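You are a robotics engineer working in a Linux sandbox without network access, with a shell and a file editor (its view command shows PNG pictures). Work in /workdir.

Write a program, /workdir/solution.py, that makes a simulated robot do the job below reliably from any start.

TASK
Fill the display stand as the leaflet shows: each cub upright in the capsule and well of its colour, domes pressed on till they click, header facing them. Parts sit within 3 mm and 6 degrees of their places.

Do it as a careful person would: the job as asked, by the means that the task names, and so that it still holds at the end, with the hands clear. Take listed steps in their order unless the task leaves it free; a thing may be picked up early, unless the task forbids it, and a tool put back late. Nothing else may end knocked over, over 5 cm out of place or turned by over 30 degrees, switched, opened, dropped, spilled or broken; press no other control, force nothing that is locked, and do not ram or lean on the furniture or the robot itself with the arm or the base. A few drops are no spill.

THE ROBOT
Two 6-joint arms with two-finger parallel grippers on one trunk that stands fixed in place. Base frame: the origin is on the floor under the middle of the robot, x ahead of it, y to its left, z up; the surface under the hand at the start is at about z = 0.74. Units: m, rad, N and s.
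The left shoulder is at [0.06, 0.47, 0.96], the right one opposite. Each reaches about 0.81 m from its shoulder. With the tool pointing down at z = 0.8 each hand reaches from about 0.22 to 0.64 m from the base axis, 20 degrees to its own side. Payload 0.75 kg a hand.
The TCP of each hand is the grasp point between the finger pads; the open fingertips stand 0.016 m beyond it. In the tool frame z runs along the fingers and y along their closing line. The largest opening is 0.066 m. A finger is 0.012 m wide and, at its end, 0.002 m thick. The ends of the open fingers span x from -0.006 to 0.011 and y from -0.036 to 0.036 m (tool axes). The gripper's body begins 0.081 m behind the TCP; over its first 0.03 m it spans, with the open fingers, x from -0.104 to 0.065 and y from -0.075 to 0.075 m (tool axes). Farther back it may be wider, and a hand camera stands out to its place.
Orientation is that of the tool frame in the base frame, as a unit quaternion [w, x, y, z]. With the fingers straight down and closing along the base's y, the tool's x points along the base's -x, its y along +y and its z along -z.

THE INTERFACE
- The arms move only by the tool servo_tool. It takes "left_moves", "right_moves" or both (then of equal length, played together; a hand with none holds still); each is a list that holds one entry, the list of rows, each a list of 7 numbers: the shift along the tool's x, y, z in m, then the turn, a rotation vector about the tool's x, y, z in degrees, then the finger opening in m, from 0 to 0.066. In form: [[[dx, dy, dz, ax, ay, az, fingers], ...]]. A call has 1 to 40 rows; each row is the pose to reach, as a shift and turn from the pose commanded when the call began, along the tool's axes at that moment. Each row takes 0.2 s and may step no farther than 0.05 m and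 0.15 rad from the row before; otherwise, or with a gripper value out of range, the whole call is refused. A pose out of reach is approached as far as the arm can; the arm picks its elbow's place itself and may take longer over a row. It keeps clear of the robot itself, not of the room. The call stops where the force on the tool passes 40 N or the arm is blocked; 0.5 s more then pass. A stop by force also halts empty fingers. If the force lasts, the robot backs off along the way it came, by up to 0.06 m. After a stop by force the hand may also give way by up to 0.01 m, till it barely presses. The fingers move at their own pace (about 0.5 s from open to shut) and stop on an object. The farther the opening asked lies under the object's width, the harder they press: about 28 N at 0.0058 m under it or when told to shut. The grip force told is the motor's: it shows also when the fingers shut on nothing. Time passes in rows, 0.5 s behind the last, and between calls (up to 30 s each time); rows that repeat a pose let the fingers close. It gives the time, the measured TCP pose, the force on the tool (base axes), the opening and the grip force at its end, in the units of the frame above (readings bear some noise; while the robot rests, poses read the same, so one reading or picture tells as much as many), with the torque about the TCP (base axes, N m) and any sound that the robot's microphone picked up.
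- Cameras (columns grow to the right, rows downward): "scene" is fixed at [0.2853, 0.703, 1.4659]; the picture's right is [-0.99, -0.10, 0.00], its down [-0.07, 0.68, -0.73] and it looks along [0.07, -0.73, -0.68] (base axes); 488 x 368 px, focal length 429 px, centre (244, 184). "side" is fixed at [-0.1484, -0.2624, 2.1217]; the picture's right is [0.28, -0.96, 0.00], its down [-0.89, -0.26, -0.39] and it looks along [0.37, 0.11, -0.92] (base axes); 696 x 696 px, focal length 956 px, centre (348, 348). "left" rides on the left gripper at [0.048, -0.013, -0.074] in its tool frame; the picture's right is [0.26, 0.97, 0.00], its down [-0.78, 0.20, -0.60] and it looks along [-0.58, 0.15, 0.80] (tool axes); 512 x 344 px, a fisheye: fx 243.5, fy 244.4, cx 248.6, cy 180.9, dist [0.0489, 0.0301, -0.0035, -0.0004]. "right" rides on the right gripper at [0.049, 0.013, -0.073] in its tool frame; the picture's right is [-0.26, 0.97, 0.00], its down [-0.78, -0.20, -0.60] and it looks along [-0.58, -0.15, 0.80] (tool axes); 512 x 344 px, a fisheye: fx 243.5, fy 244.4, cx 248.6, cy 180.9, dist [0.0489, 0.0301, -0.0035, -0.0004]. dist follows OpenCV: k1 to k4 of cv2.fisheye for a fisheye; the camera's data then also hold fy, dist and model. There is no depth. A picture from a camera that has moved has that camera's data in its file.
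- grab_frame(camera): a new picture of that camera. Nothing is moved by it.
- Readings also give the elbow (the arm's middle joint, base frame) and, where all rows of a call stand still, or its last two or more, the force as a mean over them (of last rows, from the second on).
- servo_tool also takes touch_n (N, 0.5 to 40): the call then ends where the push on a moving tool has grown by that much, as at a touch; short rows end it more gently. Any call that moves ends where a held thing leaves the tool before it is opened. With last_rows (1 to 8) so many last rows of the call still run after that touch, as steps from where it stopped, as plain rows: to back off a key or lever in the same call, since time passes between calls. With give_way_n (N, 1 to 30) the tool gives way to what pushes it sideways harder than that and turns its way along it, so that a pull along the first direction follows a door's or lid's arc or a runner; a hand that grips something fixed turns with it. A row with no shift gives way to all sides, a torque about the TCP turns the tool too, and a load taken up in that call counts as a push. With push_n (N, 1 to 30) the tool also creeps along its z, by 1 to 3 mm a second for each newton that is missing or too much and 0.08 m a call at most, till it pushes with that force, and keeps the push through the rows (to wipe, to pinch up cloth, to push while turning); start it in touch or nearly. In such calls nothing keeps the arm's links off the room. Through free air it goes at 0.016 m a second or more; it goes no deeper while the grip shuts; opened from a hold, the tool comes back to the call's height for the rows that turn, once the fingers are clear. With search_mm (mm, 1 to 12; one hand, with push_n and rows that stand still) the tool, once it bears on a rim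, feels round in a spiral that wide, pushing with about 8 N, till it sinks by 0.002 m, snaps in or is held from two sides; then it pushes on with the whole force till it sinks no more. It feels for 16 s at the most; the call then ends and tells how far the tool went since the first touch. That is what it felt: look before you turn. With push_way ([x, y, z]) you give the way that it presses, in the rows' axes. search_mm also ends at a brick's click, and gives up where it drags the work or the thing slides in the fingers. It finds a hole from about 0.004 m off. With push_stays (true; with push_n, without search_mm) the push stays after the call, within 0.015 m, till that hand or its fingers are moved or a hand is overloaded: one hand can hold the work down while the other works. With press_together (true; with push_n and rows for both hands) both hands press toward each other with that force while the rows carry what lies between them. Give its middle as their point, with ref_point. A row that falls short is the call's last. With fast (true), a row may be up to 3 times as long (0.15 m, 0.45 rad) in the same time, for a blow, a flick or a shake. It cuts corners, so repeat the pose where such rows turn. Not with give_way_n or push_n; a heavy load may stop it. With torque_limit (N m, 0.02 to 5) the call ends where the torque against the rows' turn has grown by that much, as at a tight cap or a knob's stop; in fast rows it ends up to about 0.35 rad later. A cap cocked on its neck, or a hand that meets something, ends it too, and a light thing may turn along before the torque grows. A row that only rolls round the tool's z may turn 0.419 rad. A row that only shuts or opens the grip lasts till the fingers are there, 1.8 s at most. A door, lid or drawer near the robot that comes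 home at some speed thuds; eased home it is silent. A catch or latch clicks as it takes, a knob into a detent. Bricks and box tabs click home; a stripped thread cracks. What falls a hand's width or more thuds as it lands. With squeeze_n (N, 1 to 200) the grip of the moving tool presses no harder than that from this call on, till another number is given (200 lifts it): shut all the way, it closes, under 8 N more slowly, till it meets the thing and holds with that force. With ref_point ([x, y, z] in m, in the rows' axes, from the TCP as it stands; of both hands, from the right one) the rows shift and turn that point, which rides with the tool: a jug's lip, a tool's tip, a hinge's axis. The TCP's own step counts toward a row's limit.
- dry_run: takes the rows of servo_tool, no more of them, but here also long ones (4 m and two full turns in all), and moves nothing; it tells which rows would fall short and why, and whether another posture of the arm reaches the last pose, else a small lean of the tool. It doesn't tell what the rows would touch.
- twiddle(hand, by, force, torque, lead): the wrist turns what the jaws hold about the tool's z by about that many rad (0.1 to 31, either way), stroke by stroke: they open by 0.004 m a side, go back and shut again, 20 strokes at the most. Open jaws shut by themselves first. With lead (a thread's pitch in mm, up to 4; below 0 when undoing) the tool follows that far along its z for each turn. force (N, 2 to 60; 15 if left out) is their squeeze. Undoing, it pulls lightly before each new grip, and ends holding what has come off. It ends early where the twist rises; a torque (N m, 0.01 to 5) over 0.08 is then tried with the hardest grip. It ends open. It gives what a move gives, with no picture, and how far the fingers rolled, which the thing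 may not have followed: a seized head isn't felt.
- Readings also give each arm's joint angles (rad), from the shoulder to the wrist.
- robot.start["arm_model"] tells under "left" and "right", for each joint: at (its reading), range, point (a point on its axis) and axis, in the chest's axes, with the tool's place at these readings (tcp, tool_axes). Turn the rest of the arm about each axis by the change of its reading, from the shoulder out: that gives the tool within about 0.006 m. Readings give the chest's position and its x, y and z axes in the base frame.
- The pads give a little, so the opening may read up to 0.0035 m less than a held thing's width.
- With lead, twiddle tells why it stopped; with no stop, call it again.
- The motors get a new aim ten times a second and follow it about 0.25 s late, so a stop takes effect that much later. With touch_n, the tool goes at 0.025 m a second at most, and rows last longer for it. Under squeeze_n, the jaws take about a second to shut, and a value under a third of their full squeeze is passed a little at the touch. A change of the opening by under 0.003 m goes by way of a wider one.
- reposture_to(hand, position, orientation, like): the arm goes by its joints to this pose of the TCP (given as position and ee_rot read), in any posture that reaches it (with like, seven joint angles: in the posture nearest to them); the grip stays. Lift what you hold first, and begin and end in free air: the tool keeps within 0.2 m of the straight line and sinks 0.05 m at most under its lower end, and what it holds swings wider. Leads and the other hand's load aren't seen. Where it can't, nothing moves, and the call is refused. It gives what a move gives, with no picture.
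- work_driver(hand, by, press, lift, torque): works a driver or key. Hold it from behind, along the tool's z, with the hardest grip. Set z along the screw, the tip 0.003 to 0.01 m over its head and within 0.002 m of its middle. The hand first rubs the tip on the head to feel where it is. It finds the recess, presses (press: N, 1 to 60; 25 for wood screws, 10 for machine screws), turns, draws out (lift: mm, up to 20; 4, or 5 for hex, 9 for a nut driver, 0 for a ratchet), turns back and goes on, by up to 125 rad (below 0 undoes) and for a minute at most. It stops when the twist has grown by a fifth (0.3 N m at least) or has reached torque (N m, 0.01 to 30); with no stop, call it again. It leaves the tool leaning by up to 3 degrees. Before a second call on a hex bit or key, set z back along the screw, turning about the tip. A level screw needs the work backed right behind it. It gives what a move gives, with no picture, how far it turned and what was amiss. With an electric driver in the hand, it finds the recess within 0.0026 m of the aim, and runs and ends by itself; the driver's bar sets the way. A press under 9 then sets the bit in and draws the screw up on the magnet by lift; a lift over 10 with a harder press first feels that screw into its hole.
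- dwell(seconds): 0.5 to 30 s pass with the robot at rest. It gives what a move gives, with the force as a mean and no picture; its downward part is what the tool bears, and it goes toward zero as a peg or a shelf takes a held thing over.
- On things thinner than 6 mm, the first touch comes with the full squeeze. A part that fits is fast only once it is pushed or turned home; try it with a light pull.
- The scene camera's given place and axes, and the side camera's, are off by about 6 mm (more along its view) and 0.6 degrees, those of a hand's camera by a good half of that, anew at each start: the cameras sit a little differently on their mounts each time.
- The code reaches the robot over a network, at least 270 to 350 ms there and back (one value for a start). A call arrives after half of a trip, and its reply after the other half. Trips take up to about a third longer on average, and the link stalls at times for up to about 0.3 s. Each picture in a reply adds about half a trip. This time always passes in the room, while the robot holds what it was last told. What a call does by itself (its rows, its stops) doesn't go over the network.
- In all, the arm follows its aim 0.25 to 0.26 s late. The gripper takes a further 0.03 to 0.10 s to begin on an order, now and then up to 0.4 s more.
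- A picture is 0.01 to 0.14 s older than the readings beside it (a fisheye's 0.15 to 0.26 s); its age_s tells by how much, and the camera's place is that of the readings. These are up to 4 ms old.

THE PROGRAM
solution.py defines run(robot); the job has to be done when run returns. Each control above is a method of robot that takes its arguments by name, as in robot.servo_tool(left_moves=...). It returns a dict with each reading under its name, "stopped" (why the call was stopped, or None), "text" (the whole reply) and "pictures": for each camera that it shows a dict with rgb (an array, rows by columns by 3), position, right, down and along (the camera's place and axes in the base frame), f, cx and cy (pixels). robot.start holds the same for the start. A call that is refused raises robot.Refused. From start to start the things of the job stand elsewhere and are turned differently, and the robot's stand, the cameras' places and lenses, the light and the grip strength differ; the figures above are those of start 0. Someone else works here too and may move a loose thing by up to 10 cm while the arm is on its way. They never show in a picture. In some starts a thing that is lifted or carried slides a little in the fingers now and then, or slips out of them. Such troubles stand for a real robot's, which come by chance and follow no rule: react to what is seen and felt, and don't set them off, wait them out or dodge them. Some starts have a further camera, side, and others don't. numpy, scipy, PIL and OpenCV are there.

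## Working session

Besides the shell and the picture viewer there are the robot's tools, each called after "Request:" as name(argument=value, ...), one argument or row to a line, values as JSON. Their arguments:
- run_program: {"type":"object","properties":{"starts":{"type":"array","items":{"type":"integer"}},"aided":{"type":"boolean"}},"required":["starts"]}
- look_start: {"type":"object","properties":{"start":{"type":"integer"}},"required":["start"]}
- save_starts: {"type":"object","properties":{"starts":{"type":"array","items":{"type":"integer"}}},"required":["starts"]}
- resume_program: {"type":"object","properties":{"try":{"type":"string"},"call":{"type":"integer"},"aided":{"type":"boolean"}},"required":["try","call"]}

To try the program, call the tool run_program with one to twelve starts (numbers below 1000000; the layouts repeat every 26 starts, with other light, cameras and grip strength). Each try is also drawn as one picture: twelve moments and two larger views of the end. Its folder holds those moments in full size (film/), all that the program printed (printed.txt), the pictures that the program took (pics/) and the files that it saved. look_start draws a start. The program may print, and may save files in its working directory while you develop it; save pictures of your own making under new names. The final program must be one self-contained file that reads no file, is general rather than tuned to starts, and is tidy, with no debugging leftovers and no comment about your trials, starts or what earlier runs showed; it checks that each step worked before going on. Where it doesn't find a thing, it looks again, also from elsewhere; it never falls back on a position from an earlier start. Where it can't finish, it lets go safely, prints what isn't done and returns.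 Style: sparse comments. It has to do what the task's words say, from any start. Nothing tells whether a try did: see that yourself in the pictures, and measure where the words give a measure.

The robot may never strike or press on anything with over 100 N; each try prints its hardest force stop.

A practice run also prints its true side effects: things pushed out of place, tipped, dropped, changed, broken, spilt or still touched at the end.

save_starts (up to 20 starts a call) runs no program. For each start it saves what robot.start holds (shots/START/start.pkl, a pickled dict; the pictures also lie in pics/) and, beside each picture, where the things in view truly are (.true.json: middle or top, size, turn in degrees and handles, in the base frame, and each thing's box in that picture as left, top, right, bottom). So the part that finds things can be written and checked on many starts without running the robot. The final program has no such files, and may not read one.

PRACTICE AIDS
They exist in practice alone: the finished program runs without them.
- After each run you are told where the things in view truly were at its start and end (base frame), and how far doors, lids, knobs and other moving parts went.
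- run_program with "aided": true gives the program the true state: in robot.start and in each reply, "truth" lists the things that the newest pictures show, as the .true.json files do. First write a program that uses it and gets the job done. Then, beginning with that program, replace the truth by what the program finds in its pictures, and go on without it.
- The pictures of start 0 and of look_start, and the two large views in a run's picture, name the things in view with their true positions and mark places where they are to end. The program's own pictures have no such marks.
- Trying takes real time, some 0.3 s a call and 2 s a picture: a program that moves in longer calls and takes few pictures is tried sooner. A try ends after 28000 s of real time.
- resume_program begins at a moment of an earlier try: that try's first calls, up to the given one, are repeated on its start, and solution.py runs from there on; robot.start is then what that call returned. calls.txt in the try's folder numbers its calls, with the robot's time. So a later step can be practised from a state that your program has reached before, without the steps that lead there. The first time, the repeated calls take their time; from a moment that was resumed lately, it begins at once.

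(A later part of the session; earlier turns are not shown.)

```bash
cd /workdir; cat src/h_scene.py; cat src/e_shapes.py
```

```text
# ---------------------------------------------------------------- what is where

LEAST_SCORE = {"stand": 0.45, "insert": 0.65, "card": 0.62, "cup tray": 0.5, "cub tray": 0.55, "leaflet": 0.55,
               "cup": 0.7, "cub": 0.4, "dome": 0.7}
# The share of a thing's edges that fit when its pose is beyond doubt, and below which it isn't there.
SURE = {"stand": 0.6, "insert": 0.6, "cup": 0.6, "cub": 0.74, "dome": 0.5, "card": 0.5}
LEAST_SHARE = {"stand": 0.35, "insert": 0.4, "cup": 0.35, "cub": 0.5, "dome": 0.33, "card": 0.35}
RESTING, ASKEW = prior((10, 10, 3), (0.7, 0.7, 9)), prior((10, 10, 5), (12, 12, 12))
# How freely a part sits in the hand, in mm and degrees along the tool's axes, and the angles it may swing by.
# A dome's outline says nothing of its tilt.
IN_HAND = {"insert": ((3, 1.5, 2), (0.7, 3, 0.7), range(-8, 9, 4)), "cup": ((3, 1.5, 2), (3, 4, 3), range(-30, 31, 10)),
           "cub": ((3, 1.5, 2), (3, 4, 3), range(-30, 31, 10)), "dome": ((3, 1.5, 2), (0.1, 0.1, 0.1), [0]),
           "card": ((4, 0.2, 4), (0.1, 4, 0.1), range(-20, 21, 4))}
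# Heights of the seats over the insert's underside.
SEAT = {"cup": 0.006, "cub": 0.010, "dome": 0.0245}


class Scene:
    def __init__(self):
        self.stand, self.insert, self.card, self.holder = map(Thing, ("stand", "insert", "card", "holder"))
        self.cups, self.cubs, self.domes = ([Thing(kind, colour) for colour in COLOURS] for kind in SEAT)
        self.trays, self.leaflet = [Thing("cup tray"), Thing("cub tray")], Thing("leaflet")
        self.parts = [self.insert, *self.cups, *self.cubs, *self.domes, self.card]
        self.things = [self.stand, *self.parts, self.holder, *self.trays, self.leaflet]
        self.stand.mounted = True

    def place_of(self, thing):
        """Where a part belongs, in the stand's frame."""
        if thing is self.card:
            return pose((0, 0.036, 0.008))
        recess = pose((0, -0.0112, 0.008))
        return recess if thing is self.insert else shifted(recess, well(thing.colour) + SEAT[thing.kind] * UP)

    def goal_of(self, thing):
        return self.stand.T @ self.place_of(thing)

    def floor(self, point):
        """The height of the table or tray under a point."""
        inside = [room_beside(point, tray.footprint()) < 0 for tray in self.trays if tray.T is not None]
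        return TABLE + 0.004 * np.any(inside)

    def free_cells(self, thing):
        """The cells that no other thing takes up and where this one has not been looked for in vain."""
        free = (CELLS[..., 0] > 0.55) if thing is self.leaflet else (CELLS[..., 0] > 0.17)
        under = [*self.trays, self.holder] + self.display * (thing.kind == "cub" and self.insert.mounted)
        for other in self.things:
            if other.T is not None and other is not thing and other not in under:
                room = 0.11 if thing is self.leaflet else 0.012
                free = free & (room_beside(CELLS, other.footprint())[..., 0] > room * (not thing.kind.endswith("tray")))
        for point in thing.absent:
            free = free & (norm(CELLS - point[:2], axis=-1) > 0.025)
        return free

    def find(self, views, things, near=None):
        """Places things by pictures, the clearest of each kind first. Those that don't show are left without a pose."""
        allowed = True if near is None else norm(CELLS - near[:2], axis=-1) < 0.18
        for kind in LEAST_SCORE:
            wanted = [thing for thing in things if thing.kind == kind]
            chart = Chart(views, self.card if wanted and kind in CLOUDS and self.card.T is not None else None)
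            for thing in wanted:
                thing.T = None
            while wanted:
                matches = [(*chart.match(thing, allowed & self.free_cells(thing)), thing) for thing in wanted]
                score, T, thing = max(matches, key=lambda match: match[0])
                wanted.remove(thing)
                if score > LEAST_SCORE[kind]:
                    thing.T = shifted(T, (self.floor(T[:3, 3]) - TABLE) * (kind in CLOUDS) * UP)
        if self.stand in things and self.stand.T is not None:
            views = sorted(views, key=lambda view: norm(view.pose[:3, 3] - self.stand.T[:3, 3]))
            views = [view for view in views if in_view(view, self.stand) > 0.7][:5]
            self.stand.T = max(turned(self.stand.T, (0, 180)),
                               key=lambda T: sum(sight(view, stand_edges, T)[1] for view in views))
        if self.card in things and self.card.T is not None:
            self.holder.T = shifted(self.card.T, -0.006 * UP)

    def shape_of(self, things):
        """The edges of things that nothing hides, as one body in the frame of the first."""
        T = things[0].T
        solid = [thing for thing in self.things if thing.T is not None and thing.kind != "dome"]
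        blocks = [np.concatenate([other.blocks() for other in solid if other is not thing] + [TRUNK]) for thing in things]

        def shape(eye):
            edges = []
            for thing, others in zip(things, blocks):
                relative = inv(T) @ thing.T
                for edge in thing.edges(apply(inv(relative), eye)):
                    edges.append(edge.only(~hidden(apply(thing.T, edge.points), apply(T, eye), others)).moved(relative))
            return joined(edges)

        return shape

    def measure(self, things, view, weights, poses=None, span=0.0):
        """Fits things, as one body, to a picture, beginning at the likeliest of some poses of the first.
        Returns that thing's pose and the share of the edges that fit."""
        shape, poses, fits = self.shape_of(things), [things[0].T] if poses is None else poses, []
        for start in (search(view, shape, poses, span) if span else poses)[:1 + min(len(poses) // 6, 5)]:
            no_spin = np.r_[0, 0, 0, start[:3, 2]] * 500 * (things[0].kind in ROUND)
            fits.append(fit([view], [shape], [start], [np.vstack([weights, no_spin])])[0][:2])
        return max(fits, key=lambda result: result[1])

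    def guesses(self, thing, known):
        """Ever wider guesses at how a loose thing lies: poses, and how firmly to keep to them."""
        seat = self.goal_of(thing)
        at_seat = thing.kind in CLOUDS and norm((thing.middle() - seat[:3, 3])[:2]) < 0.025
        floor = seat[2, 3] if at_seat else self.floor(thing.middle())
        turns = [0] if known or thing.kind in ROUND else range(0, 360, 15) if thing.kind == "cub" else range(-6, 7, 3)
        if tilt_of(thing.T) < 3 * DEG:
            for lift in (0, 0.006, -0.006):
                yield turned(thing.resting(rz(yaw_of(thing.T)), floor + lift), turns), RESTING
        yield turned(thing.T, [0] if thing.kind in ROUND else (-6, 0, 6)), ASKEW
        if thing.kind in CLOUDS and not known and at_seat:
            yield [seat @ pose(0.002 * UP, turn(tilt * DEG * way) @ rz(spin * DEG)) for tilt in (16, 32, 48)
                   for way in around(12) for spin in ((-30, 0, 30) if thing.kind == "cub" else [0])], ASKEW
        elif thing.kind in CLOUDS and not known:
            spins = range(0, 360, 45) if thing.kind == "cub" else [0]
            tilts = (0, 85) if thing.kind == "cub" else (0, 25, 60, 95, 135, 180)
            yield [thing.resting(rz(yaw * DEG) @ ry(tilt * DEG) @ rz(spin * DEG), floor) for tilt in tilts
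                   for yaw in range(0, 360, 20) for spin in (spins if tilt else [0])], ASKEW

    def see_loose(self, thing, view, known=False):
        """Measures a thing near where it is thought, or known, to be. False if it isn't there."""
        best = (None, LEAST_SHARE[thing.kind] - 0.05)
        for poses, weights in self.guesses(thing, known):
            T, share = self.measure([thing], view, weights, poses, 0.006 if known else 0.018)
            best = (T, share) if share > best[1] + 0.05 else best
            if share > SURE[thing.kind] or thing.kind == "dome" and share > LEAST_SHARE["dome"]:
                break
        if best[0] is not None:
            thing.T = best[0]
        return best[0] is not None

    def see_card(self, view):
        """Measures the card from its front or back. False if it isn't there."""
        T, share = self.measure([self.card], view, prior((10, 10, 5), (4, 4, 8)), turned(self.card.T, (-6, 0, 6)), 0.018)
        if share > LEAST_SHARE["card"]:
            self.card.T = T
        return share > LEAST_SHARE["card"]

    @property
    def display(self):
        return [member for member in (self.stand, self.insert, *self.cups) if member.mounted]

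    def move_display(self, T):
        change = T @ inv(self.stand.T)
        for thing in self.things:
            if thing.mounted:
                thing.T = change @ thing.T

    def see_display(self, view, doubt, thing=None):
        """Measures the stand and what is mounted on it, lastly the cup that a thing goes into.
        doubt is how many mm off it may be. False if it isn't there."""
        T, share = self.measure(self.display, view, prior((doubt, doubt, min(doubt, 5)), (1, 1, doubt / 2)),
                                turned(levelled(self.stand.T), np.array([-1, 0, 1]) * doubt / 8), 0.0012 * doubt)
        if share < LEAST_SHARE["stand"]:
            return False
        self.move_display(T)
        if thing and thing.kind in ("cub", "dome"):
            cup = self.cups[COLOURS.index(thing.colour)]
            T, share = self.measure([cup], view, prior((0.7, 0.7, 0.4), (0.1, 0.1, 0.1)))
            if share > LEAST_SHARE["cup"]:
                self.move_display(shifted(self.stand.T, T[:3, 3] - cup.T[:3, 3]))
        return True

    def register(self, view, things):
        """Corrects a picture's place by things in it."""
        T, share = self.measure(things, view, prior((10, 10, 6), (1, 1, 2)), span=0.018)
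        if share > LEAST_SHARE[things[0].kind]:
            view.correction = things[0].T @ inv(T)

    def see_against_display(self, thing, views, weights):
        """Measures a long part and the display together, in pictures from two sides. False if they don't show."""
        (stand, share, _), (T, own_share, _) = fit(
            views, [self.shape_of(self.display), self.shape_of([thing])], [levelled(self.stand.T), thing.T],
            [prior((5, 5, 5), (0.4, 0.4, 2)), weights])
        if share < LEAST_SHARE["stand"] or own_share < LEAST_SHARE[thing.kind]:
            return False
        self.move_display(stand)
        thing.T = T
        return True

    def error_of(self, thing, views):
        """How far a part is off its seat: mm sideways and in height, degrees of tilt and of turn. None if it isn't there."""
        thing.T = self.goal_of(thing)
        if len(views) > 1:
            self.register(views[1], self.display)
            if thing is self.card:
                stuck = [thing.T @ pose(z * UP, ry(a * DEG)) for z in np.arange(0, 0.03, 0.006) for a in (0, -3, 3)]
                thing.T, _ = self.measure([thing], views[1], prior((2, 1, 4), (1, 2, 1)), stuck, 0.003)
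            seen = self.see_against_display(thing, views, prior((4, 4, 4), (2, 2, 2)))
        else:
            poses = turned(thing.T, range(0, 360, 10) if thing.kind == "cub" else [0])
            thing.T, share = self.measure([thing], views[0], prior((2, 2, 1.5), (5, 5, 12)), poses, 0.003)
            seen = share > LEAST_SHARE[thing.kind]
        error = apart(thing.T, self.goal_of(thing))
        middle = 1000 * (thing.middle() - thing.middle(self.goal_of(thing)))
        return np.array([norm(middle[:2]), max(middle[2], 0), norm(error[3:5]) / DEG, error[5] / DEG]) if seen else None

    def see_held(self, arm, view):
        """Measures how a thing sits between the fingers, where it may have slid. False if it can't be made out."""
        thing, hand = arm.held, arm.tcp
        shifts, turns, slides = IN_HAND[thing.kind]
        weights = prior(shifts, turns, hand[:3, :3])
        if thing is self.card:
            thing.T = hand @ squared(thing.in_hand)
        T, share = self.measure([thing], view, weights)
        if share < SURE[thing.kind]:
            pad = pose((0.003, 0, 0.013))
            slid = [hand @ pad @ pose((0, 0, z), ry(angle * DEG)) @ inv(hand @ pad) @ thing.T
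                    for z in (0, 0.004) for angle in slides]
            T, share = max((T, share), self.measure([thing], view, weights / 1.5, slid, 0.0075),
                           key=lambda result: result[1] + 0.1 * (result[0] is T))
        if share > LEAST_SHARE[thing.kind]:
            thing.T, thing.in_hand = T, inv(hand) @ T
        return share > LEAST_SHARE[thing.kind]


# ---------------------------------------------------------------- the parts
# Each part's frame lies under its middle, with z up and the display's front towards -y.

PITCH = 0.068
INSERT = np.array([0.102, 0.027, 0.014])
STAND = 0.001 * np.array([[(-110, -44.4, 0), (110, 44.4, 8)], [(-107.7, -43.8, 8), (107.7, 21.2, 13)],
                          [(-106.7, 29, 8), (-90, 43, 38)], [(90, 29, 8), (106.7, 43, 38)]])
CUP = lathe([(0.0247 * np.sqrt(1 - ((z - 0.02) / 0.022) ** 2), z) for z in np.linspace(0, 0.0183, 12)] + [(0.0204, 0.0233)])
DOME = lathe([(0.025, 0)] + [(0.025 * np.cos(a), 0.005 + 0.025 * np.sin(a)) for a in np.linspace(0, np.pi / 2, 16)])
CARD = np.array([0.1, 0.0015, 0.11])
HEAD = np.array([0, 0, 0.0229])
FLOWER = np.array([0, 0, 0.0344])
# Head, snout, ears, arms and feet, then the body, then the flower: centre and radii.
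CUB = 0.001 * np.array(
    [(0, 0, 22.9, 12.1, 10, 10.7), (0, -9.7, 20, 3.8, 1.8, 2.6)]
    + [(s * x, *rest) for s in (-1, 1) for x, *rest in
       ((10.1, 0, 28.7, 2.5, 1.9, 3), (8, -0.8, 9.1, 2.1, 2.2, 2.5), (4.5, -5.3, 2.3, 2.5, 2.6, 2.1))]
    + [(0, 0, 6, 6.3, 5.8, 7), (0, 0, 34.4, 4, 4, 2.2)]
    + [(-3.4 * y, 3.4 * x, 34.4, 2.9, 2.9, 2.2) for x, y, _ in around(5)])
SLIMMER = {"pink": 0.0, "blue": 0.00037, "yellow": 0.00037}


def well(colour):
    return np.array([(COLOURS.index(colour) - 1) * PITCH, 0, 0])


def stand_edges(eye):
    return [box_outline("no red", STAND, eye, 0.005, 8), box_outline("green", STAND, eye, 0.015, 5)]


def insert_edges(eye):
    x, y, z = INSERT
    edges = []
    for colour in COLOURS:
        edges += [circle(colour, well(colour) + z * UP, 0.0244, 40, "ridge"),
                  circle(colour, well(colour) + 0.006 * UP, 0.0127, 20)]
    for s in (-1, 1):
        edges += [straight("light", (-x, s * y, z), (x, s * y, z), (0, s, 0), 30, 0.03),
                  straight("light", (s * x, -y, z), (s * x, y, z), (s, 0, 0), 10)]
    return joined(edges)


def cup_edges(colour, eye, seated):
    """In its well, a cup's outline is lost in the well's ring of the same colour."""
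    lip = [circle("dark", 0.0237 * UP, 0.0196, 48), circle("light", 0.0233 * UP, 0.02045, 48, "ridge")]
    return lip if seated else lip + [outline(colour, CUP, eye, 60)]


def cub_edges(colour, eye):
    names = np.array([colour] * 8 + [""] + ["purple"] * 6)
    return lumps_outline(names, CUB[:, :3], CUB[:, 3:] - SLIMMER[colour], eye)


def dome_edges(eye):
    return [outline("glass", 0.975 * DOME, eye, 90)]


def card_edges(eye):
    x, y, z = CARD
    return [box_outline("no blue", np.array([[(-x, -y, 0), (x, y, z)]]), eye, 0.004, 1, "step")]


def rim(x, y):
    return [(s * (x - 6), 0, 6, y, 0, 16) for s in (-1, 1)] + [(0, s * (y - 6), x, 6, 0, 16) for s in (-1, 1)]


# Upright blocks that enclose each kind of thing: x, y, half length, half width, rounding and top, in mm.
BLOCKS = {
    "stand": [(0, 0, 110, 44.4, 0, 8), (0, -11.3, 107.7, 32.5, 0, 13), (-98.4, 36, 8.4, 7, 0, 38),
              (98.4, 36, 8.4, 7, 0, 38)],
    "insert": [(0, 0, 102, 27, 0, 14)],
    "cup": [(0, 0, 0, 0, 24.5, 23)],
    "cub": [(0, 0, 0, 0, 12.5, 37)],
    "dome": [(0, 0, 0, 0, 25, 15), (0, 0, 0, 0, 22, 23), (0, 0, 0, 0, 16, 30)],
    "card": [(0, 0, 100, 2, 0, 110)],
    "holder": [(0, 0, 60, 26, 0, 24)],
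    "leaflet": [(0, 0, 215, 100 - 16 * k, 0, 45 * (k + 1)) for k in range(6)],
    "cup tray": rim(100, 135),
    "cub tray": rim(95, 55),
}
ROUND = ("cup", "dome")
CLOUDS = {"cup": CUP, "dome": DOME,
          "cub": (CUB[:, None, :3] + CUB[:, None, 3:] * unit(np.array(list(np.ndindex(3, 3, 3))) - 1.0)).reshape(-1, 3)}


class Thing:
    def __init__(self, kind, colour="", T=None):
        self.kind, self.colour, self.T = kind, colour, T
        self.sizes = 0.001 * np.array(BLOCKS[kind])
        self.in_hand, self.mounted, self.clicked, self.absent = None, False, False, []

    def __str__(self):
        return f"{self.colour} {self.kind}".strip()

    def edges(self, eye):
        if self.kind == "cup":
            return cup_edges(self.colour, eye, self.mounted)
        if self.kind == "cub":
            return cub_edges(self.colour, eye)
        return {"stand": stand_edges, "insert": insert_edges, "dome": dome_edges, "card": card_edges}[self.kind](eye)

    @property
    def height(self):
        return self.sizes[:, 5].max()

    @property
    def reach(self):
        """How far the thing extends from its upright axis."""
        return (norm(np.abs(self.sizes[:, :2]) + self.sizes[:, 2:4], axis=1) + self.sizes[:, 4]).max()

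    def middle(self, T=None):
        return apply(self.T if T is None else T, self.height / 2 * UP)

    def blocks(self, T=None):
        """Rows of x, y, yaw, half length, half width, rounding, bottom and top."""
        T = self.T if T is None else T
        if tilt_of(T) > 25 * DEG and self.kind in CLOUDS:
            x, y, z = self.middle(T)
            return np.array([(x, y, 0, 0, 0, max(self.reach, self.height / 2), z - self.reach, z + self.reach)])
        rows = []
        for x, y, length, width, rounding, top in self.sizes:
            x, y, z = apply(T, (x, y, top / 2))
            rows.append((x, y, yaw_of(T), length, width, rounding, z - top / 2, z + top / 2))
        return np.array(rows)

    def footprint(self):
        half = (np.abs(self.sizes[:, :2]) + self.sizes[:, 2:4]).max(0)
        return np.array([(*self.middle()[:2], yaw_of(self.T), *half, self.sizes[0, 4], TABLE, TABLE + self.height)])

    def lowest(self, T):
        return apply(T, CLOUDS.get(self.kind, [0 * UP]))[:, 2].min()

    def resting(self, rot, floor):
        """The thing with other axes, its middle over the same spot and its lowest point on the floor."""
        T = pose(self.middle() - rot[:, 2] * self.height / 2, rot)
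        return shifted(T, (floor - self.lowest(T)) * UP)

    def underside(self):
        if self.kind in CLOUDS:
            return np.r_[self.reach * around(12), self.reach * around(12) + self.height * UP]
        length, width = self.sizes[0, 2:4]
        return np.array(list(itertools.product(np.linspace(-length, length, 15), (-width, 0, width), [0])))
```

```bash
cd /workdir; cat src/g_plan.py; cat exp/hooks.py exp/e14.py exp/e11.py
```

```text
# ---------------------------------------------------------------- planning

TRUNK = np.array([(0, 0, 0, 0.175, 0.7, 0, 0, 0.83), (0, 0, 0, 0.16, 0.7, 0, 0, 0.92),
                  (0.06, 0.47, 0, 0, 0, 0.1, 0, 1.0), (0.06, -0.47, 0, 0, 0, 0.1, 0, 1.0)])
HOVER = 0.045
# The direction, in tool axes, in which a hand camera has the clearest view.
AIM = np.array([-0.35, 0, 0.94])
RELAY_COST, HOPELESS, IMPOSSIBLE = 3.0, 30.0, 250.0
BODY = 0.001 * np.array(
    [(x, y, -81) for x in (-28, 0, 28) for y in range(-75, 76, 25)]
    + [(x, y, -78) for x in (47, 65) for y in (-33, -11, 11, 33)]
    + [(x, y, z) for x, z in ((-55, -90), (-80, -87), (-104, -90), (-104, -130)) for y in (-36, -12, 12, 36)]
    + [(45 * x, 45 * y, z) for x, y, _ in around(8) for z in (-140, -200, -240)])
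# Where a part is pinched: height, how far the fingertips reach below that, its width, and the opening for it.
PINCH = {"insert": (0.0105, 0.003, 0.054, OPEN), "cup": (0.0165, 0.0045, 0.049, 0.064),
         "cub": (HEAD[2], 0.0055, 0.022, 0.04), "dome": (0.0045, 0.0025, 0.05, 0.064),
         "card": (0.082, 0.006, 0.003, 0.03)}


def fingers(opening):
    s = np.array([0, 0.06, 0.14, 0.25, 0.4, 0.6, 0.8, 1])[:, None, None]
    points = np.r_[((1 - s) * FINGER[0, :4] + s * FINGER[0, 4:]).reshape(-1, 3), FINGER[1, :6]]
    return np.r_[finger_points(points, opening, -1), finger_points(points, opening, 1)]


def in_blocks(points, blocks):
    """Each point in the frame of each block: along, across and height."""
    dx, dy = points[..., 0, None] - blocks[:, 0], points[..., 1, None] - blocks[:, 1]
    cos, sin = np.cos(blocks[:, 2]), np.sin(blocks[:, 2])
    return cos * dx + sin * dy, cos * dy - sin * dx, points[..., -1, None]


def room_beside(points, blocks):
    """How far each point lies outside each block, seen from above."""
    x, y, _ = in_blocks(points, blocks)
    x, y = np.abs(x) - blocks[:, 3], np.abs(y) - blocks[:, 4]
    return np.hypot(np.maximum(x, 0), np.maximum(y, 0)) + np.minimum(np.maximum(x, y), 0) - blocks[:, 5]


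def crowding(hands, points, blocks, scale=0.003):
    """Grows as points of the hand come near blocks or the table. Points far from the fingertips need more room."""
    if hands.ndim > 2 and len(hands) > 64:
        return np.concatenate([crowding(some, points, blocks, scale) for some in np.array_split(hands, len(hands) // 32)])
    margin = 0.08 * np.maximum(FINGER[0, 0, 2] - points[:, 2], 0)[:, None]
    points = apply(hands, points)
    near = norm(blocks[:, :2] - hands[..., :2, 3].reshape(-1, 1, 2), axis=-1).min(0)
    blocks = blocks[near < 0.24 + norm(blocks[:, 3:6], axis=1)]
    z = points[..., 2:]
    room = np.concatenate([np.maximum(room_beside(points, blocks) - margin, 3 * (z - margin - blocks[:, 7])),
                           3 * (z - margin - TABLE) + 0.004], -1).min(-2)
    return 5 * (np.exp(-np.maximum(room, -0.03) / scale) + 20 * np.maximum(-room, 0) / scale).sum(-1)


def straining(arm, hands):
    """Grows as joints near their limits, and near poses at which the arm has fallen short."""
    slack = arm.slack(hands)
    cost = np.where(slack < -0.09, HOPELESS * (1 - slack), 2 * np.exp(-slack / 0.08))
    for T in arm.failed:
        cost = cost + 8 * np.exp(-(((hands - T) * (3, 3, 3, 18)) ** 2).sum((-1, -2)))
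    return cost


def hidden(points, eye, blocks):
    """Which points lie behind or inside blocks."""
    facing = np.arctan2(eye[1] - blocks[:, 1], eye[0] - blocks[:, 0])
    blocks = np.c_[blocks[:, :2], np.where(blocks[:, 5] > 0, facing, blocks[:, 2]), blocks[:, 3:]]
    half = blocks[:, 3:5] + blocks[:, 5:6] * (0.8, 1)
    low, high = np.c_[-half, blocks[:, 6]], np.c_[half, blocks[:, 7]]
    start, end = (np.stack(np.broadcast_arrays(*in_blocks(p, blocks)), -1) for p in (points, eye[None]))
    a, b = (low - start) / (end - start + 1e-12), (high - start) / (end - start + 1e-12)
    enter, leave = np.minimum(a, b).max(-1), np.maximum(a, b).min(-1)
    return ((enter < leave) & (leave > 0.01) & (enter < 1)).any(-1)


@functools.lru_cache(None)
def holds(kind):
    """Hand poses in a part's frame, by way of holding and heading, as it is picked and once the fingers have squared it,
    and how awkward each is. A small part is best held under the camera, and a cub by its face and the back of its head."""
    height, depth = PINCH[kind][:2]
    long = kind in ("insert", "card")
    headings = np.arange(0, 360, 180 if long else 10) * DEG
    leans = np.arange(-45, {"card": 76, "cub": 106}.get(kind, 61), 5 if long else 7.5) * DEG
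    places = {"insert": (0, -0.015, 0.015), "card": np.arange(-0.09, 0.091, 0.015)}.get(kind, (0,))
    skews = (0, -5, 5, -10, 10, -15, 15, -20, 20, -27, 27) if kind == "card" else (0,)
    best_lean, give = {"cub": (-24, 30), "dome": (-10, 40), "cup": (-5, 45), "insert": (-10, 35), "card": (0, 45)}[kind]
    picking, holding, awkward = [], [], []
    for lean, x, skew in itertools.product(leans, places, skews):
        side = np.sin(lean)
        beyond = (depth - 0.0049 * abs(side) + 0.003 * side ** 2) / max(np.cos(lean), 0.25 if long else 0.6)
        pad = np.array([0.0034 + 0.003 * side, 0, max(0.0164 - beyond, 0.006)])
        for hands, rot in ((picking, rx(skew * DEG) @ pointing(headings, lean)), (holding, pointing(headings, lean))):
            hands.append(pose((x, 0, height) - rot @ pad, rot))
        awkward.append(((lean / DEG - best_lean) / give) ** 2 + (x / (0.07 if kind == "card" else 0.015)) ** 2 + (skew / 5) ** 2)
    across = np.minimum((np.sin(headings) / 0.15) ** 2, 2.5) + 2.5 * np.minimum((np.sin(2 * headings) / 0.5) ** 2, 1)
    return np.array(picking), np.array(holding), np.array(awkward)[:, None] + across * (kind == "cub")


def squared(in_hand):
    """A flat-sided part's pose in the hand, once the fingers have squared it."""
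    pad, normal = pose((0.003, 0, 0.013)), in_hand[:3, 1] * np.sign(in_hand[1, 1])
    T = pad @ pose(rot=turn(np.arccos(min(normal[1], 1)) * unit(np.cross(normal, (0, 1, 0))))) @ inv(pad) @ in_hand
    return shifted(T, (0, -T[1, 3], 0))


def arm_blocks(arm):
    """Columns round an arm's hand and forearm."""
    T, q = arm.tcp, arm.motor
    wrist, elbow = T[:3, 3] - HAND * T[:3, 2], arm.shoulder + UPPER_ARM * (rz(q[0]) @ ry(q[1] + ELBOW_BEND))[:, 2]
    spots = [(apply(T, (-0.02, 0, -0.09)), 0.09)] + [(wrist + s * (elbow - wrist), 0.05) for s in (0, 0.3, 0.6)]
    return np.array([(x, y, 0, 0, 0, radius, z - radius, z + radius) for (x, y, z), radius in spots])


def varied(hands, costs):
    """Which hand poses are the cheapest, leaving out those that are alike."""
    chosen = []
    for i in np.argsort(costs)[:600]:
        if len(chosen) < 50 and all(norm(apart(hands[i], hands[j]) * (8, 8, 8, 1, 1, 1)) > 0.2 for j in chosen):
            chosen.append(i)
    return chosen


class Leg:
    """One pick and place by one arm."""

    def __init__(self, cost, arm, hold, goal):
        self.cost, self.arm, self.hold, self.goal = cost, arm, hold, goal


def cheapest(legs):
    return min(legs, key=lambda leg: leg.cost)


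class Planner:
    def __init__(self, arms, things):
        self.arms, self.things = arms, things

    def blocks(self, thing=None, T=None):
        """Everything but a thing and, if it stands at T, the capsule that it is part of."""
        others = [other for other in self.things if other.T is not None and other is not thing]
        if T is not None and thing.kind in CLOUDS:
            others = [other for other in others
                      if other.kind not in CLOUDS or norm((other.middle() - thing.middle(T))[:2]) > 0.02]
        return np.concatenate([TRUNK] + [other.blocks() for other in others])

    def efforts(self, thing, T, hands, blocks=None):
        """For each arm, the cost of standing and hovering at hand poses with a thing at T."""
        costs = np.array([np.maximum(straining(arm, hands), straining(arm, shifted(hands, 1.2 * HOVER * UP)))
                          + RELAY_COST * (arm.held not in (None, thing)) for arm in self.arms])
        costs += (hands[..., 2, 1] / 0.15) ** 2 * (thing.kind != "card")
        costs += HOPELESS * ((hands[..., 2, :3] @ BODY.T).min(-1) + hands[..., 2, 3] < TABLE + 0.004)
        worth = costs.min(0) < HOPELESS
        costs[:, ~worth] += 30 * HOPELESS
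        if blocks is not None and worth.any():
            costs[:, worth] += (crowding(hands[worth], fingers(PINCH[thing.kind][3]), blocks)
                                + crowding(hands[worth], BODY, np.r_[blocks, thing.blocks(T)]))
        return costs

    def ends(self, thing, T, blocks=None):
        hands, T = holds(thing.kind)[T is not thing.T], shifted(T, max(TABLE - thing.lowest(T), 0) * UP)
        return self.efforts(thing, T, T @ hands, blocks)

    def effort_at(self, arm, goal):
        """The cost of putting a thing down as it is held."""
        hands = goal[None] @ inv(arm.held.in_hand)
        return self.efforts(arm.held, goal, hands, self.blocks(arm.held))[self.arms.index(arm), 0]

    def best_leg(self, thing, pick, place, goal):
        hands, _, awkward = holds(thing.kind)
        free = thing.kind in ROUND
        total = pick + awkward + (place.min(-1, keepdims=True) if free else place)
        arm, way, heading = np.unravel_index(total.argmin(), total.shape)
        if free:
            goal = goal @ hands[way, place[arm, way].argmin()] @ inv(hands[way, heading])
        return Leg(total.min(), self.arms[arm], hands[way, heading], goal)

    def free_spots(self, thing):
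        """Bare places on the table, with what each costs."""
        spots = flat(0, 0)[None].repeat(27 * 61, 0)
        spots[:, :2, 3] = np.mgrid[0.25:0.515:0.01, -0.3:0.305:0.01].reshape(2, -1).T
        blocks = np.concatenate([self.blocks(thing)] + [other.footprint() for other in self.things
                                                        if other.kind.endswith("tray") and other.T is not None])
        room = room_beside(spots[:, :3, 3], blocks).min(1)
        chosen = []
        for k in np.argsort(-room):
            if room[k] > min(thing.reach, 0.027) + 0.02 and all(norm(spots[k] - spots[j]) > 0.035 for j in chosen):
                chosen.append(k)
        return spots[chosen], blocks

    def handover(self, card, k, gives, giving, place):
        """The best way for arm k, with one of some holds at their costs, to hand the card to the other arm.
        Returns the cost, which hold it is, the card's pose in the air and the other arm's hold."""
        _, takes, awkward = holds(card.kind)
        spots = np.array([flat(x, y, yaw * DEG, 0.83) for x in (0.3, 0.36, 0.42) for y in (-0.08, 0, 0.08)
                          for yaw in range(0, 360, 15)])
        cloud, sides = np.r_[fingers(PINCH[card.kind][3])[::2], BODY], []
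        for arm, hands, costs in ((self.arms[k], gives, giving), (self.arms[1 - k], takes, place[1 - k] + awkward)):
            hands, costs = hands.reshape(-1, 4, 4), np.ravel(costs)
            chosen = varied(hands, costs)
            in_air = [straining(arm, spots[:, None] @ hands[chosen] @ pose(-back * UP)) for back in (0, 0.05)]
            sides.append((chosen, costs[chosen] + np.mean(in_air, 0), apply(hands[chosen], cloud)))
        (given, giving, giver), (taken, taking, taker) = sides
        room = np.array([[cdist(a, b).min() for b in taker] for a in giver])
        total = giving[:, :, None] + taking[:, None] + 20 * np.exp(-(room - 0.02) / 0.012)
        total += crowding(spots, card.underside(), self.blocks(card), 0.012)[:, None, None]
        spot, i, j = np.unravel_index(total.argmin(), total.shape)
        return total.min(), given[i], spots[spot], takes.reshape(-1, 4, 4)[taken[j]]

    def passing(self, arm, goal):
        """Where an arm best holds out the card, and how the other best takes it: if it can, so as to mount it."""
        card = arm.held
        place = self.ends(card, goal, self.blocks(card))
        return self.handover(card, self.arms.index(arm), inv(card.in_hand), 0, np.minimum(place, place.min() + 15))[2:]

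    def relay(self, thing, pick, place, rest=np.eye(4)):
        """The best leg to a free spot, on which the thing rests in a given way, and from which it goes on."""
        (spots, taken), blocks = self.free_spots(thing), self.blocks(thing)

        def by_way_of(spot, blocks=None):
            there = self.ends(thing, spot @ rest, blocks)
            leg = self.best_leg(thing, pick, there, spot @ rest)
            leg.cost += RELAY_COST + self.best_leg(thing, there, place, spot).cost
            leg.cost += norm(spot[:3, 3] - thing.T[:3, 3]) + crowding(spot, thing.underside() + 0.004 * UP, taken, 0.004)
            return leg

        yaws = [0] if thing.kind in ROUND else range(0, 360, 20)
        spots = sorted((T for spot in spots for T in turned(spot, yaws)), key=lambda spot: by_way_of(spot).cost)
        return cheapest(by_way_of(spot, blocks) for spot in spots[:12] + spots[12:120:9])

    def next_leg(self, thing, goal):
        """The move that takes a thing to its goal or, where that is easier, to where it can get there from.
        A lying cub may have to be turned on the table before it can be stood up."""
        pick, place = (self.ends(thing, T, self.blocks(thing, T)) for T in (thing.T, goal))
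        legs = [self.best_leg(thing, pick, place, goal)]
        if legs[0].cost < RELAY_COST + pick.min() + place.min():
            return legs[0]
        if thing.kind == "card":
            picking, holding, awkward = holds(thing.kind)
            for k, arm in enumerate(self.arms):
                cost, way, spot, _ = self.handover(thing, k, holding, pick[k] + awkward, place)
                legs.append(Leg(RELAY_COST + cost, arm, picking.reshape(-1, 4, 4)[way], spot))
        else:
            legs.append(self.relay(thing, pick, place))
        if thing.kind == "cub" and tilt_of(thing.T) > 60 * DEG:
            standing = RELAY_COST + self.ends(thing, flat(0.45, 0.2), TRUNK).min((0, 2), keepdims=True)
            rest = inv(flat(*thing.middle()[:2])) @ thing.resting(thing.T[:3, :3], TABLE)
            legs.append(self.relay(thing, pick, standing, rest))
        return cheapest(legs)

    def push_for(self, thing, leg):
        """The shift that a long part needs away from the trunk, as far as there is room, for a hand to fit over it."""
        away = unit(thing.T[:3, 1] * (1, 1, 0)) * np.sign(thing.T[0, 1])
        lack = TRUNK[0, 3] + 0.008 - apply(leg.arm.as_read(thing.T @ leg.hold), BODY)[:, 0].min()
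        blocks = self.blocks(thing)[len(TRUNK):]
        for shift in np.arange(lack, 0.011, -0.002):
            if room_beside(apply(shifted(thing.T, shift * away), thing.underside()), blocks).min() > 0.01:
                return shift * away
        return None

    def spot_for(self, arm):
        """A free place on the table for the thing as it is held."""
        thing = arm.held
        spots, taken = self.free_spots(thing)
        goals = np.concatenate([turned(spot, range(0, 360, 20)) for spot in spots[:25]])
        hands = goals @ inv(thing.in_hand)
        cost = self.efforts(thing, goals[0], hands)[self.arms.index(arm)]
        cost += crowding(hands, self.outline(arm), taken) + norm(hands[:, :3, 3] - arm.tcp[:3, 3], axis=1)
        return goals[cost.argmin()]

    def vantage(self, arm, point, distance, dislike):
        """A pose from which the hand's camera looks at a point. dislike prices the directions of view."""
        leans, headings = np.meshgrid(np.arange(-20, 56, 7.5) * DEG, np.arange(0, 360, 10) * DEG)
        rot = pointing(headings.ravel(), leans.ravel())
        aims = rot @ AIM
        hands = pose(point - distance * aims - rot @ arm.mount[:3, 3], rot)
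        cost = straining(arm, hands) + dislike(aims) + (arm.ik(hands)[:, 5] / 2.5) ** 2
        cost += crowding(hands, self.outline(arm), self.obstacles(arm), 0.012)
        return hands[cost.argmin()], cost.min()

    def obstacles(self, arm):
        return np.r_[self.blocks(arm.held), arm_blocks(self.arms[arm is self.arms[0]])]

    def outline(self, arm, opening=0):
        """Points on the hand and on what it holds."""
        points = np.r_[fingers(max(opening, arm.gap)), BODY]
        return np.r_[points, apply(arm.held.in_hand, arm.held.underside())] if arm.held else points

    def route(self, arm, goal, opening):
        """Poses that lead to a goal by the lowest path that keeps well clear of everything."""
        points, blocks = self.outline(arm, opening), self.obstacles(arm)
        ends, paths = np.array([arm.polar(arm.tcp), arm.polar(goal)]), []
        for rise, back, lean in itertools.product((0, 0.02, 0.04, 0.07, 0.1, 0.14, 0.19), (0, 0.05, 0.12), (1, 0.2)):
            over = ends.copy()
            over[:, 2] = np.maximum(ends[:, 2], ends[:, 2].min() + rise)
            over[:, 0] = np.minimum(over[:, 0], np.sqrt(0.575 ** 2 - (over[:, 2] + HAND * np.cos(over[:, 4])
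                                                                      - arm.shoulder[2]) ** 2))
            over[:, 0] = np.where(over[:, 2] > ends[:, 2], over[:, 0], ends[:, 0])
            inner = np.c_[np.minimum(over[:, 0], over[:, 0].max() - back), over[:, 1:4], lean * over[:, 4:]]
            stations = [ends[0], over[0], inner[0], inner[1], over[1], ends[1]]
            poses = arm.sweep(stations, 0.02)
            cost = crowding(poses, points, blocks, 0.012).mean() + 0.3 * straining(arm, poses).mean()
            paths.append((cost + 4 * rise + 3 * back - 0.5 * lean, stations))
        return arm.sweep(min(paths, key=lambda path: path[0])[1])


import pickle,time,traceback,sys
LOG=[]
class Spy:
    def __init__(s,robot): s.robot=robot; s.Refused=robot.Refused; s.start=robot.start; s.n=0; s.truth=robot.start.get('truth'); s.t=0
    def __getattr__(s,name):
        def call(**k):
            if s.n>1400 or time.process_time()>900: raise RuntimeError('cap')
            o=getattr(s.robot,name)(**k); s.n+=1; s.t=o.get('time',s.t)
            if o.get('truth'): s.truth=o['truth']
            who=[f.name for f in traceback.extract_stack()[:-1] if f.name not in('send','nudge','<lambda>','look','run','<module>')][-3:]
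            if name=='grab_frame':
                s.pic=o
                if k['camera']=='scene': LOG.append(dict(k='scene',n=s.n,pic=o['pictures']['scene'],truth=o.get('truth')))
            else:
                extra=[l for l in o['text'].split('\n') if not l.startswith(('time','left_','right_','chest'))]
                LOG.append(dict(k='call',n=s.n,name=name,who=who,opt={a:b for a,b in k.items() if 'moves' not in a},o={a:b for a,b in o.items() if a not in('pictures','truth')}))
            return o
        return call
def _state(job): return [(t.kind,t.colour,None if t.T is None else t.T.copy(),t.mounted) for t in job.scene.things]
_look=Job.look
def look(self,arm):
    v=_look(self,arm); o=self.robot.pic
    LOG.append(dict(k='pic',n=self.robot.n,h=arm.side,cam=arm.side,q=arm.motor,off=arm.offset.copy(),tag=[f.name for f in traceback.extract_stack()[:-1] if f.name not in('<lambda>',)][-1],pic=o['pictures'][arm.side],g=arm.gap,truth=o.get('truth'),state=_state(self),held=self.scene.things.index(arm.held) if arm.held else None))
    v.n=self.robot.n
    return v
Job.look=look
_measure=Scene.measure
def measure(self,things,views,*a,**k):
    T0=things[0].T.copy(); r=_measure(self,things,views,*a,**k)
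    LOG.append(dict(k='fit',n=getattr(views,"n",0),who=traceback.extract_stack()[-2].name,what=str(things[0]),i=self.things.index(things[0]),T0=T0,T=r[0],share=r[1],rest=r[2:]))
    return r
Scene.measure=measure
_steer=Arm.steer
def steer(self,goal,*a,**k):
    r=_steer(self,goal,*a,**k); d,w=self.miss(goal)
    LOG.append(dict(k='steer',n=self.robot.n,h=self.side,d=d,w=w,ok=r,gap=self.gap,who=traceback.extract_stack()[-2].name))
    return r
Arm.steer=steer
np.set_printoptions(precision=1,suppress=True)
def note(*a): LOG.append(dict(k='note',text=' '.join(map(str,a))))
_print=print
def print(*a): note(*a); _print(*a)
def logged(main,robot):
    LOG.append(dict(k='start',start=robot.start)); t0=time.process_time(); spy=Spy(robot)
    try: main(spy)
    except Exception: print('\n'.join(l for l in traceback.format_exc().split('\n') if not l.startswith('    '))[-400:])
    finally:
        _print('calls',spy.n,'cpu %.0f'%(time.process_time()-t0),'t',spy.t,'MB',__import__('resource').getrusage(0).ru_maxrss//1024); pickle.dump(LOG,open('log.pkl','wb'))
_send=Arm.send
def send(self,*a,**k):
    before=self.motor; r=_send(self,*a,**k)
    LOG.append(dict(k='send',n=self.robot.n,h=self.side,c=self.ik(self.command),q=self.motor,q0=before,ok=r,who=[f.name for f in traceback.extract_stack()[:-1]][-3:]))
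    return r
Arm.send=send
_sad=Scene.see_against_display
def sad(self,thing,views,w):
    r=_sad(self,thing,views,w)
    for v in views:
        for t in (self.stand,thing):
            LOG.append(dict(k='fit',n=v.n,who='joint',what=str(t)+' J',i=self.things.index(t),T0=t.T,T=inv(v.correction)@t.T,share=float(r),rest=()))
    return r
Scene.see_against_display=sad
def work(robot):
    job=Job(robot)
    try:
        job.explore()
        for k in range(3):
            job.mount(job.scene.card); job.observer=None
            for arm in job.arms: job.rise(arm,0.02)
    except Trouble as t: print(t)
    job.finish()
def run(robot): logged(work,robot)
_run=run
def run(robot): logged(_run,robot)
```

```bash
cd /workdir; cat tools/cards.py tools/slidn.py tools/joints.py; ls; ls runs 2>/dev/null | tail -20
```

```text
# cards.py RUN from to: the card against its place, true and believed: along, across at both ends, height at both ends (mm), lean
exec(open('/workdir/tools/lib.py').read())
L=load(sys.argv[1]); a,b=map(int,sys.argv[2:4]); S=Scene(); P=[e for e in L if e['k']=='pic' and a<=e['n']<=b and e['tag']=='see_both']
get=lambda e,n:([t for t in e['truth'] or [] if t['name']==n]+[None])[0]
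J={}
for g in L:
    if g['k']=='fit' and g['who']=='joint': J.setdefault(g['n'],{})[g['i']]=g
sends=[e for e in L if e['k']=='send']
for e in P:
    if e['held'] is None or e['n'] not in J: continue
    j=J[e['n']]; E=inv(j[0]['T']@S.place_of(S.card))@j[11]['T']; ends=apply(E,[(-.1,0,0),(.1,0,0)])*1000; c=apply(E,(0,0,.055))*1000
    t,st=[get(e,n) or get([p for p in L if p['k']=='pic' and p['n']==e['n']+1][0],n) for n in('header card','display stand')]
    d=apply(inv(tT(st)@S.place_of(S.card)),np.array(t['centre']))*1000; w=[s for s in sends if s['n']<e['n']][-1]['who']
    print(e['n'],(['?']+[x for x in w if x not in('steer','settle','unload')])[-1][:7].ljust(7),'x %4.1f y %4.1f %4.1f z %4.1f %4.1f mid y %4.1f z %4.1f lean %4.1f'%(ends[:,0].mean(),*ends[:,1],*ends[:,2],c[1],c[2]-55,np.degrees(E[1,2])),'| true x %4.1f y %4.1f z %4.1f t%d y%d'%(d[0],d[1],d[2]-55,t['tilt'],t['yaw']-st['yaw']),'' if j[0]['share'] else 'FAIL')
# slidn.py RUNS: each lowering of the card: measured ends, then what the easing gave, with the truth
exec(open('/workdir/tools/lib.py').read())
S=Scene()
for run in sys.argv[1:]:
    L=load(run); print(run); J={}; last=''; T={}; n=0; out=[]
    for e in L:
        n=e.get('n',n)
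        if e['k']=='call': last=e['who']
        if e['k']=='pic': T.update({t['name']:t for t in e['truth'] or []}); tag=e['tag']
        if e['k']=='fit' and e['who']=='joint':
            J[e['i']]=e
            if e['i']==11 and ('descend' in last or 'lower' in last) and tag=='see_both' and J.get('done')!=n-1:
                J['done']=n; E=inv(J[0]['T']@S.place_of(S.card))@e['T']; ends=apply(E,[(-.1,0,0),(.1,0,0)])*1000
                out.append('%d x%.0f y%.0f,%.0f z%.0f,%.0f'%(n,ends[:,0].mean(),*ends[:,1],*ends[:,2])+'F'*(not e['share']))
        if e['k']=='note':
            t=T['header card']; out.append('%s <z%.0f t%d>\n'%(e['text'].replace('the card ',''),t['centre'][2]*1000-803,t['tilt']))
    print('  '+' '.join(out).replace('\n ','\n  ').rstrip())
# joints.py RUN from to: per call, the change of command, the change of the joints and command minus joints (deg)
exec(open('/workdir/tools/lib.py').read())
L=load(sys.argv[1]); lo,hi=map(int,sys.argv[2:4]); last={}; f=lambda v:' '.join('%5.2f'%x for x in v/DEG); A={h:Arm(Fake(L[0]['start']),h) for h in('left','right')}
for e in L:
    if e['k']=='send':
        if lo<=e['n']<=hi: print(e['n'],e['who'][-1][:6].ljust(6),'dc',f((e['c']-last[e['h']])[[0,1,2,4]]),'| dq',f((e['q']-e['q0'])[[0,1,2,4]]),'| c-q',f((e['c']-e['q'])[[0,1,2,4]]),'far %.3f'%A[e['h']].polar(A[e['h']].fk(e['q']))[0])
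        last[e['h']]=e['c']
build.sh
exp
pics
runs
shots
solution.py
src
src_ctx5
src_ctx6
start0
tools
v
028_start0
028_start20
028_start22
028_start25
028_start7
028_start9
029_start0
029_start13
029_start17
029_start20
029_start22
029_start25
030_start0
030_start16
030_start19
030_start20
030_start22
030_start4
030_start5
030_start9
```

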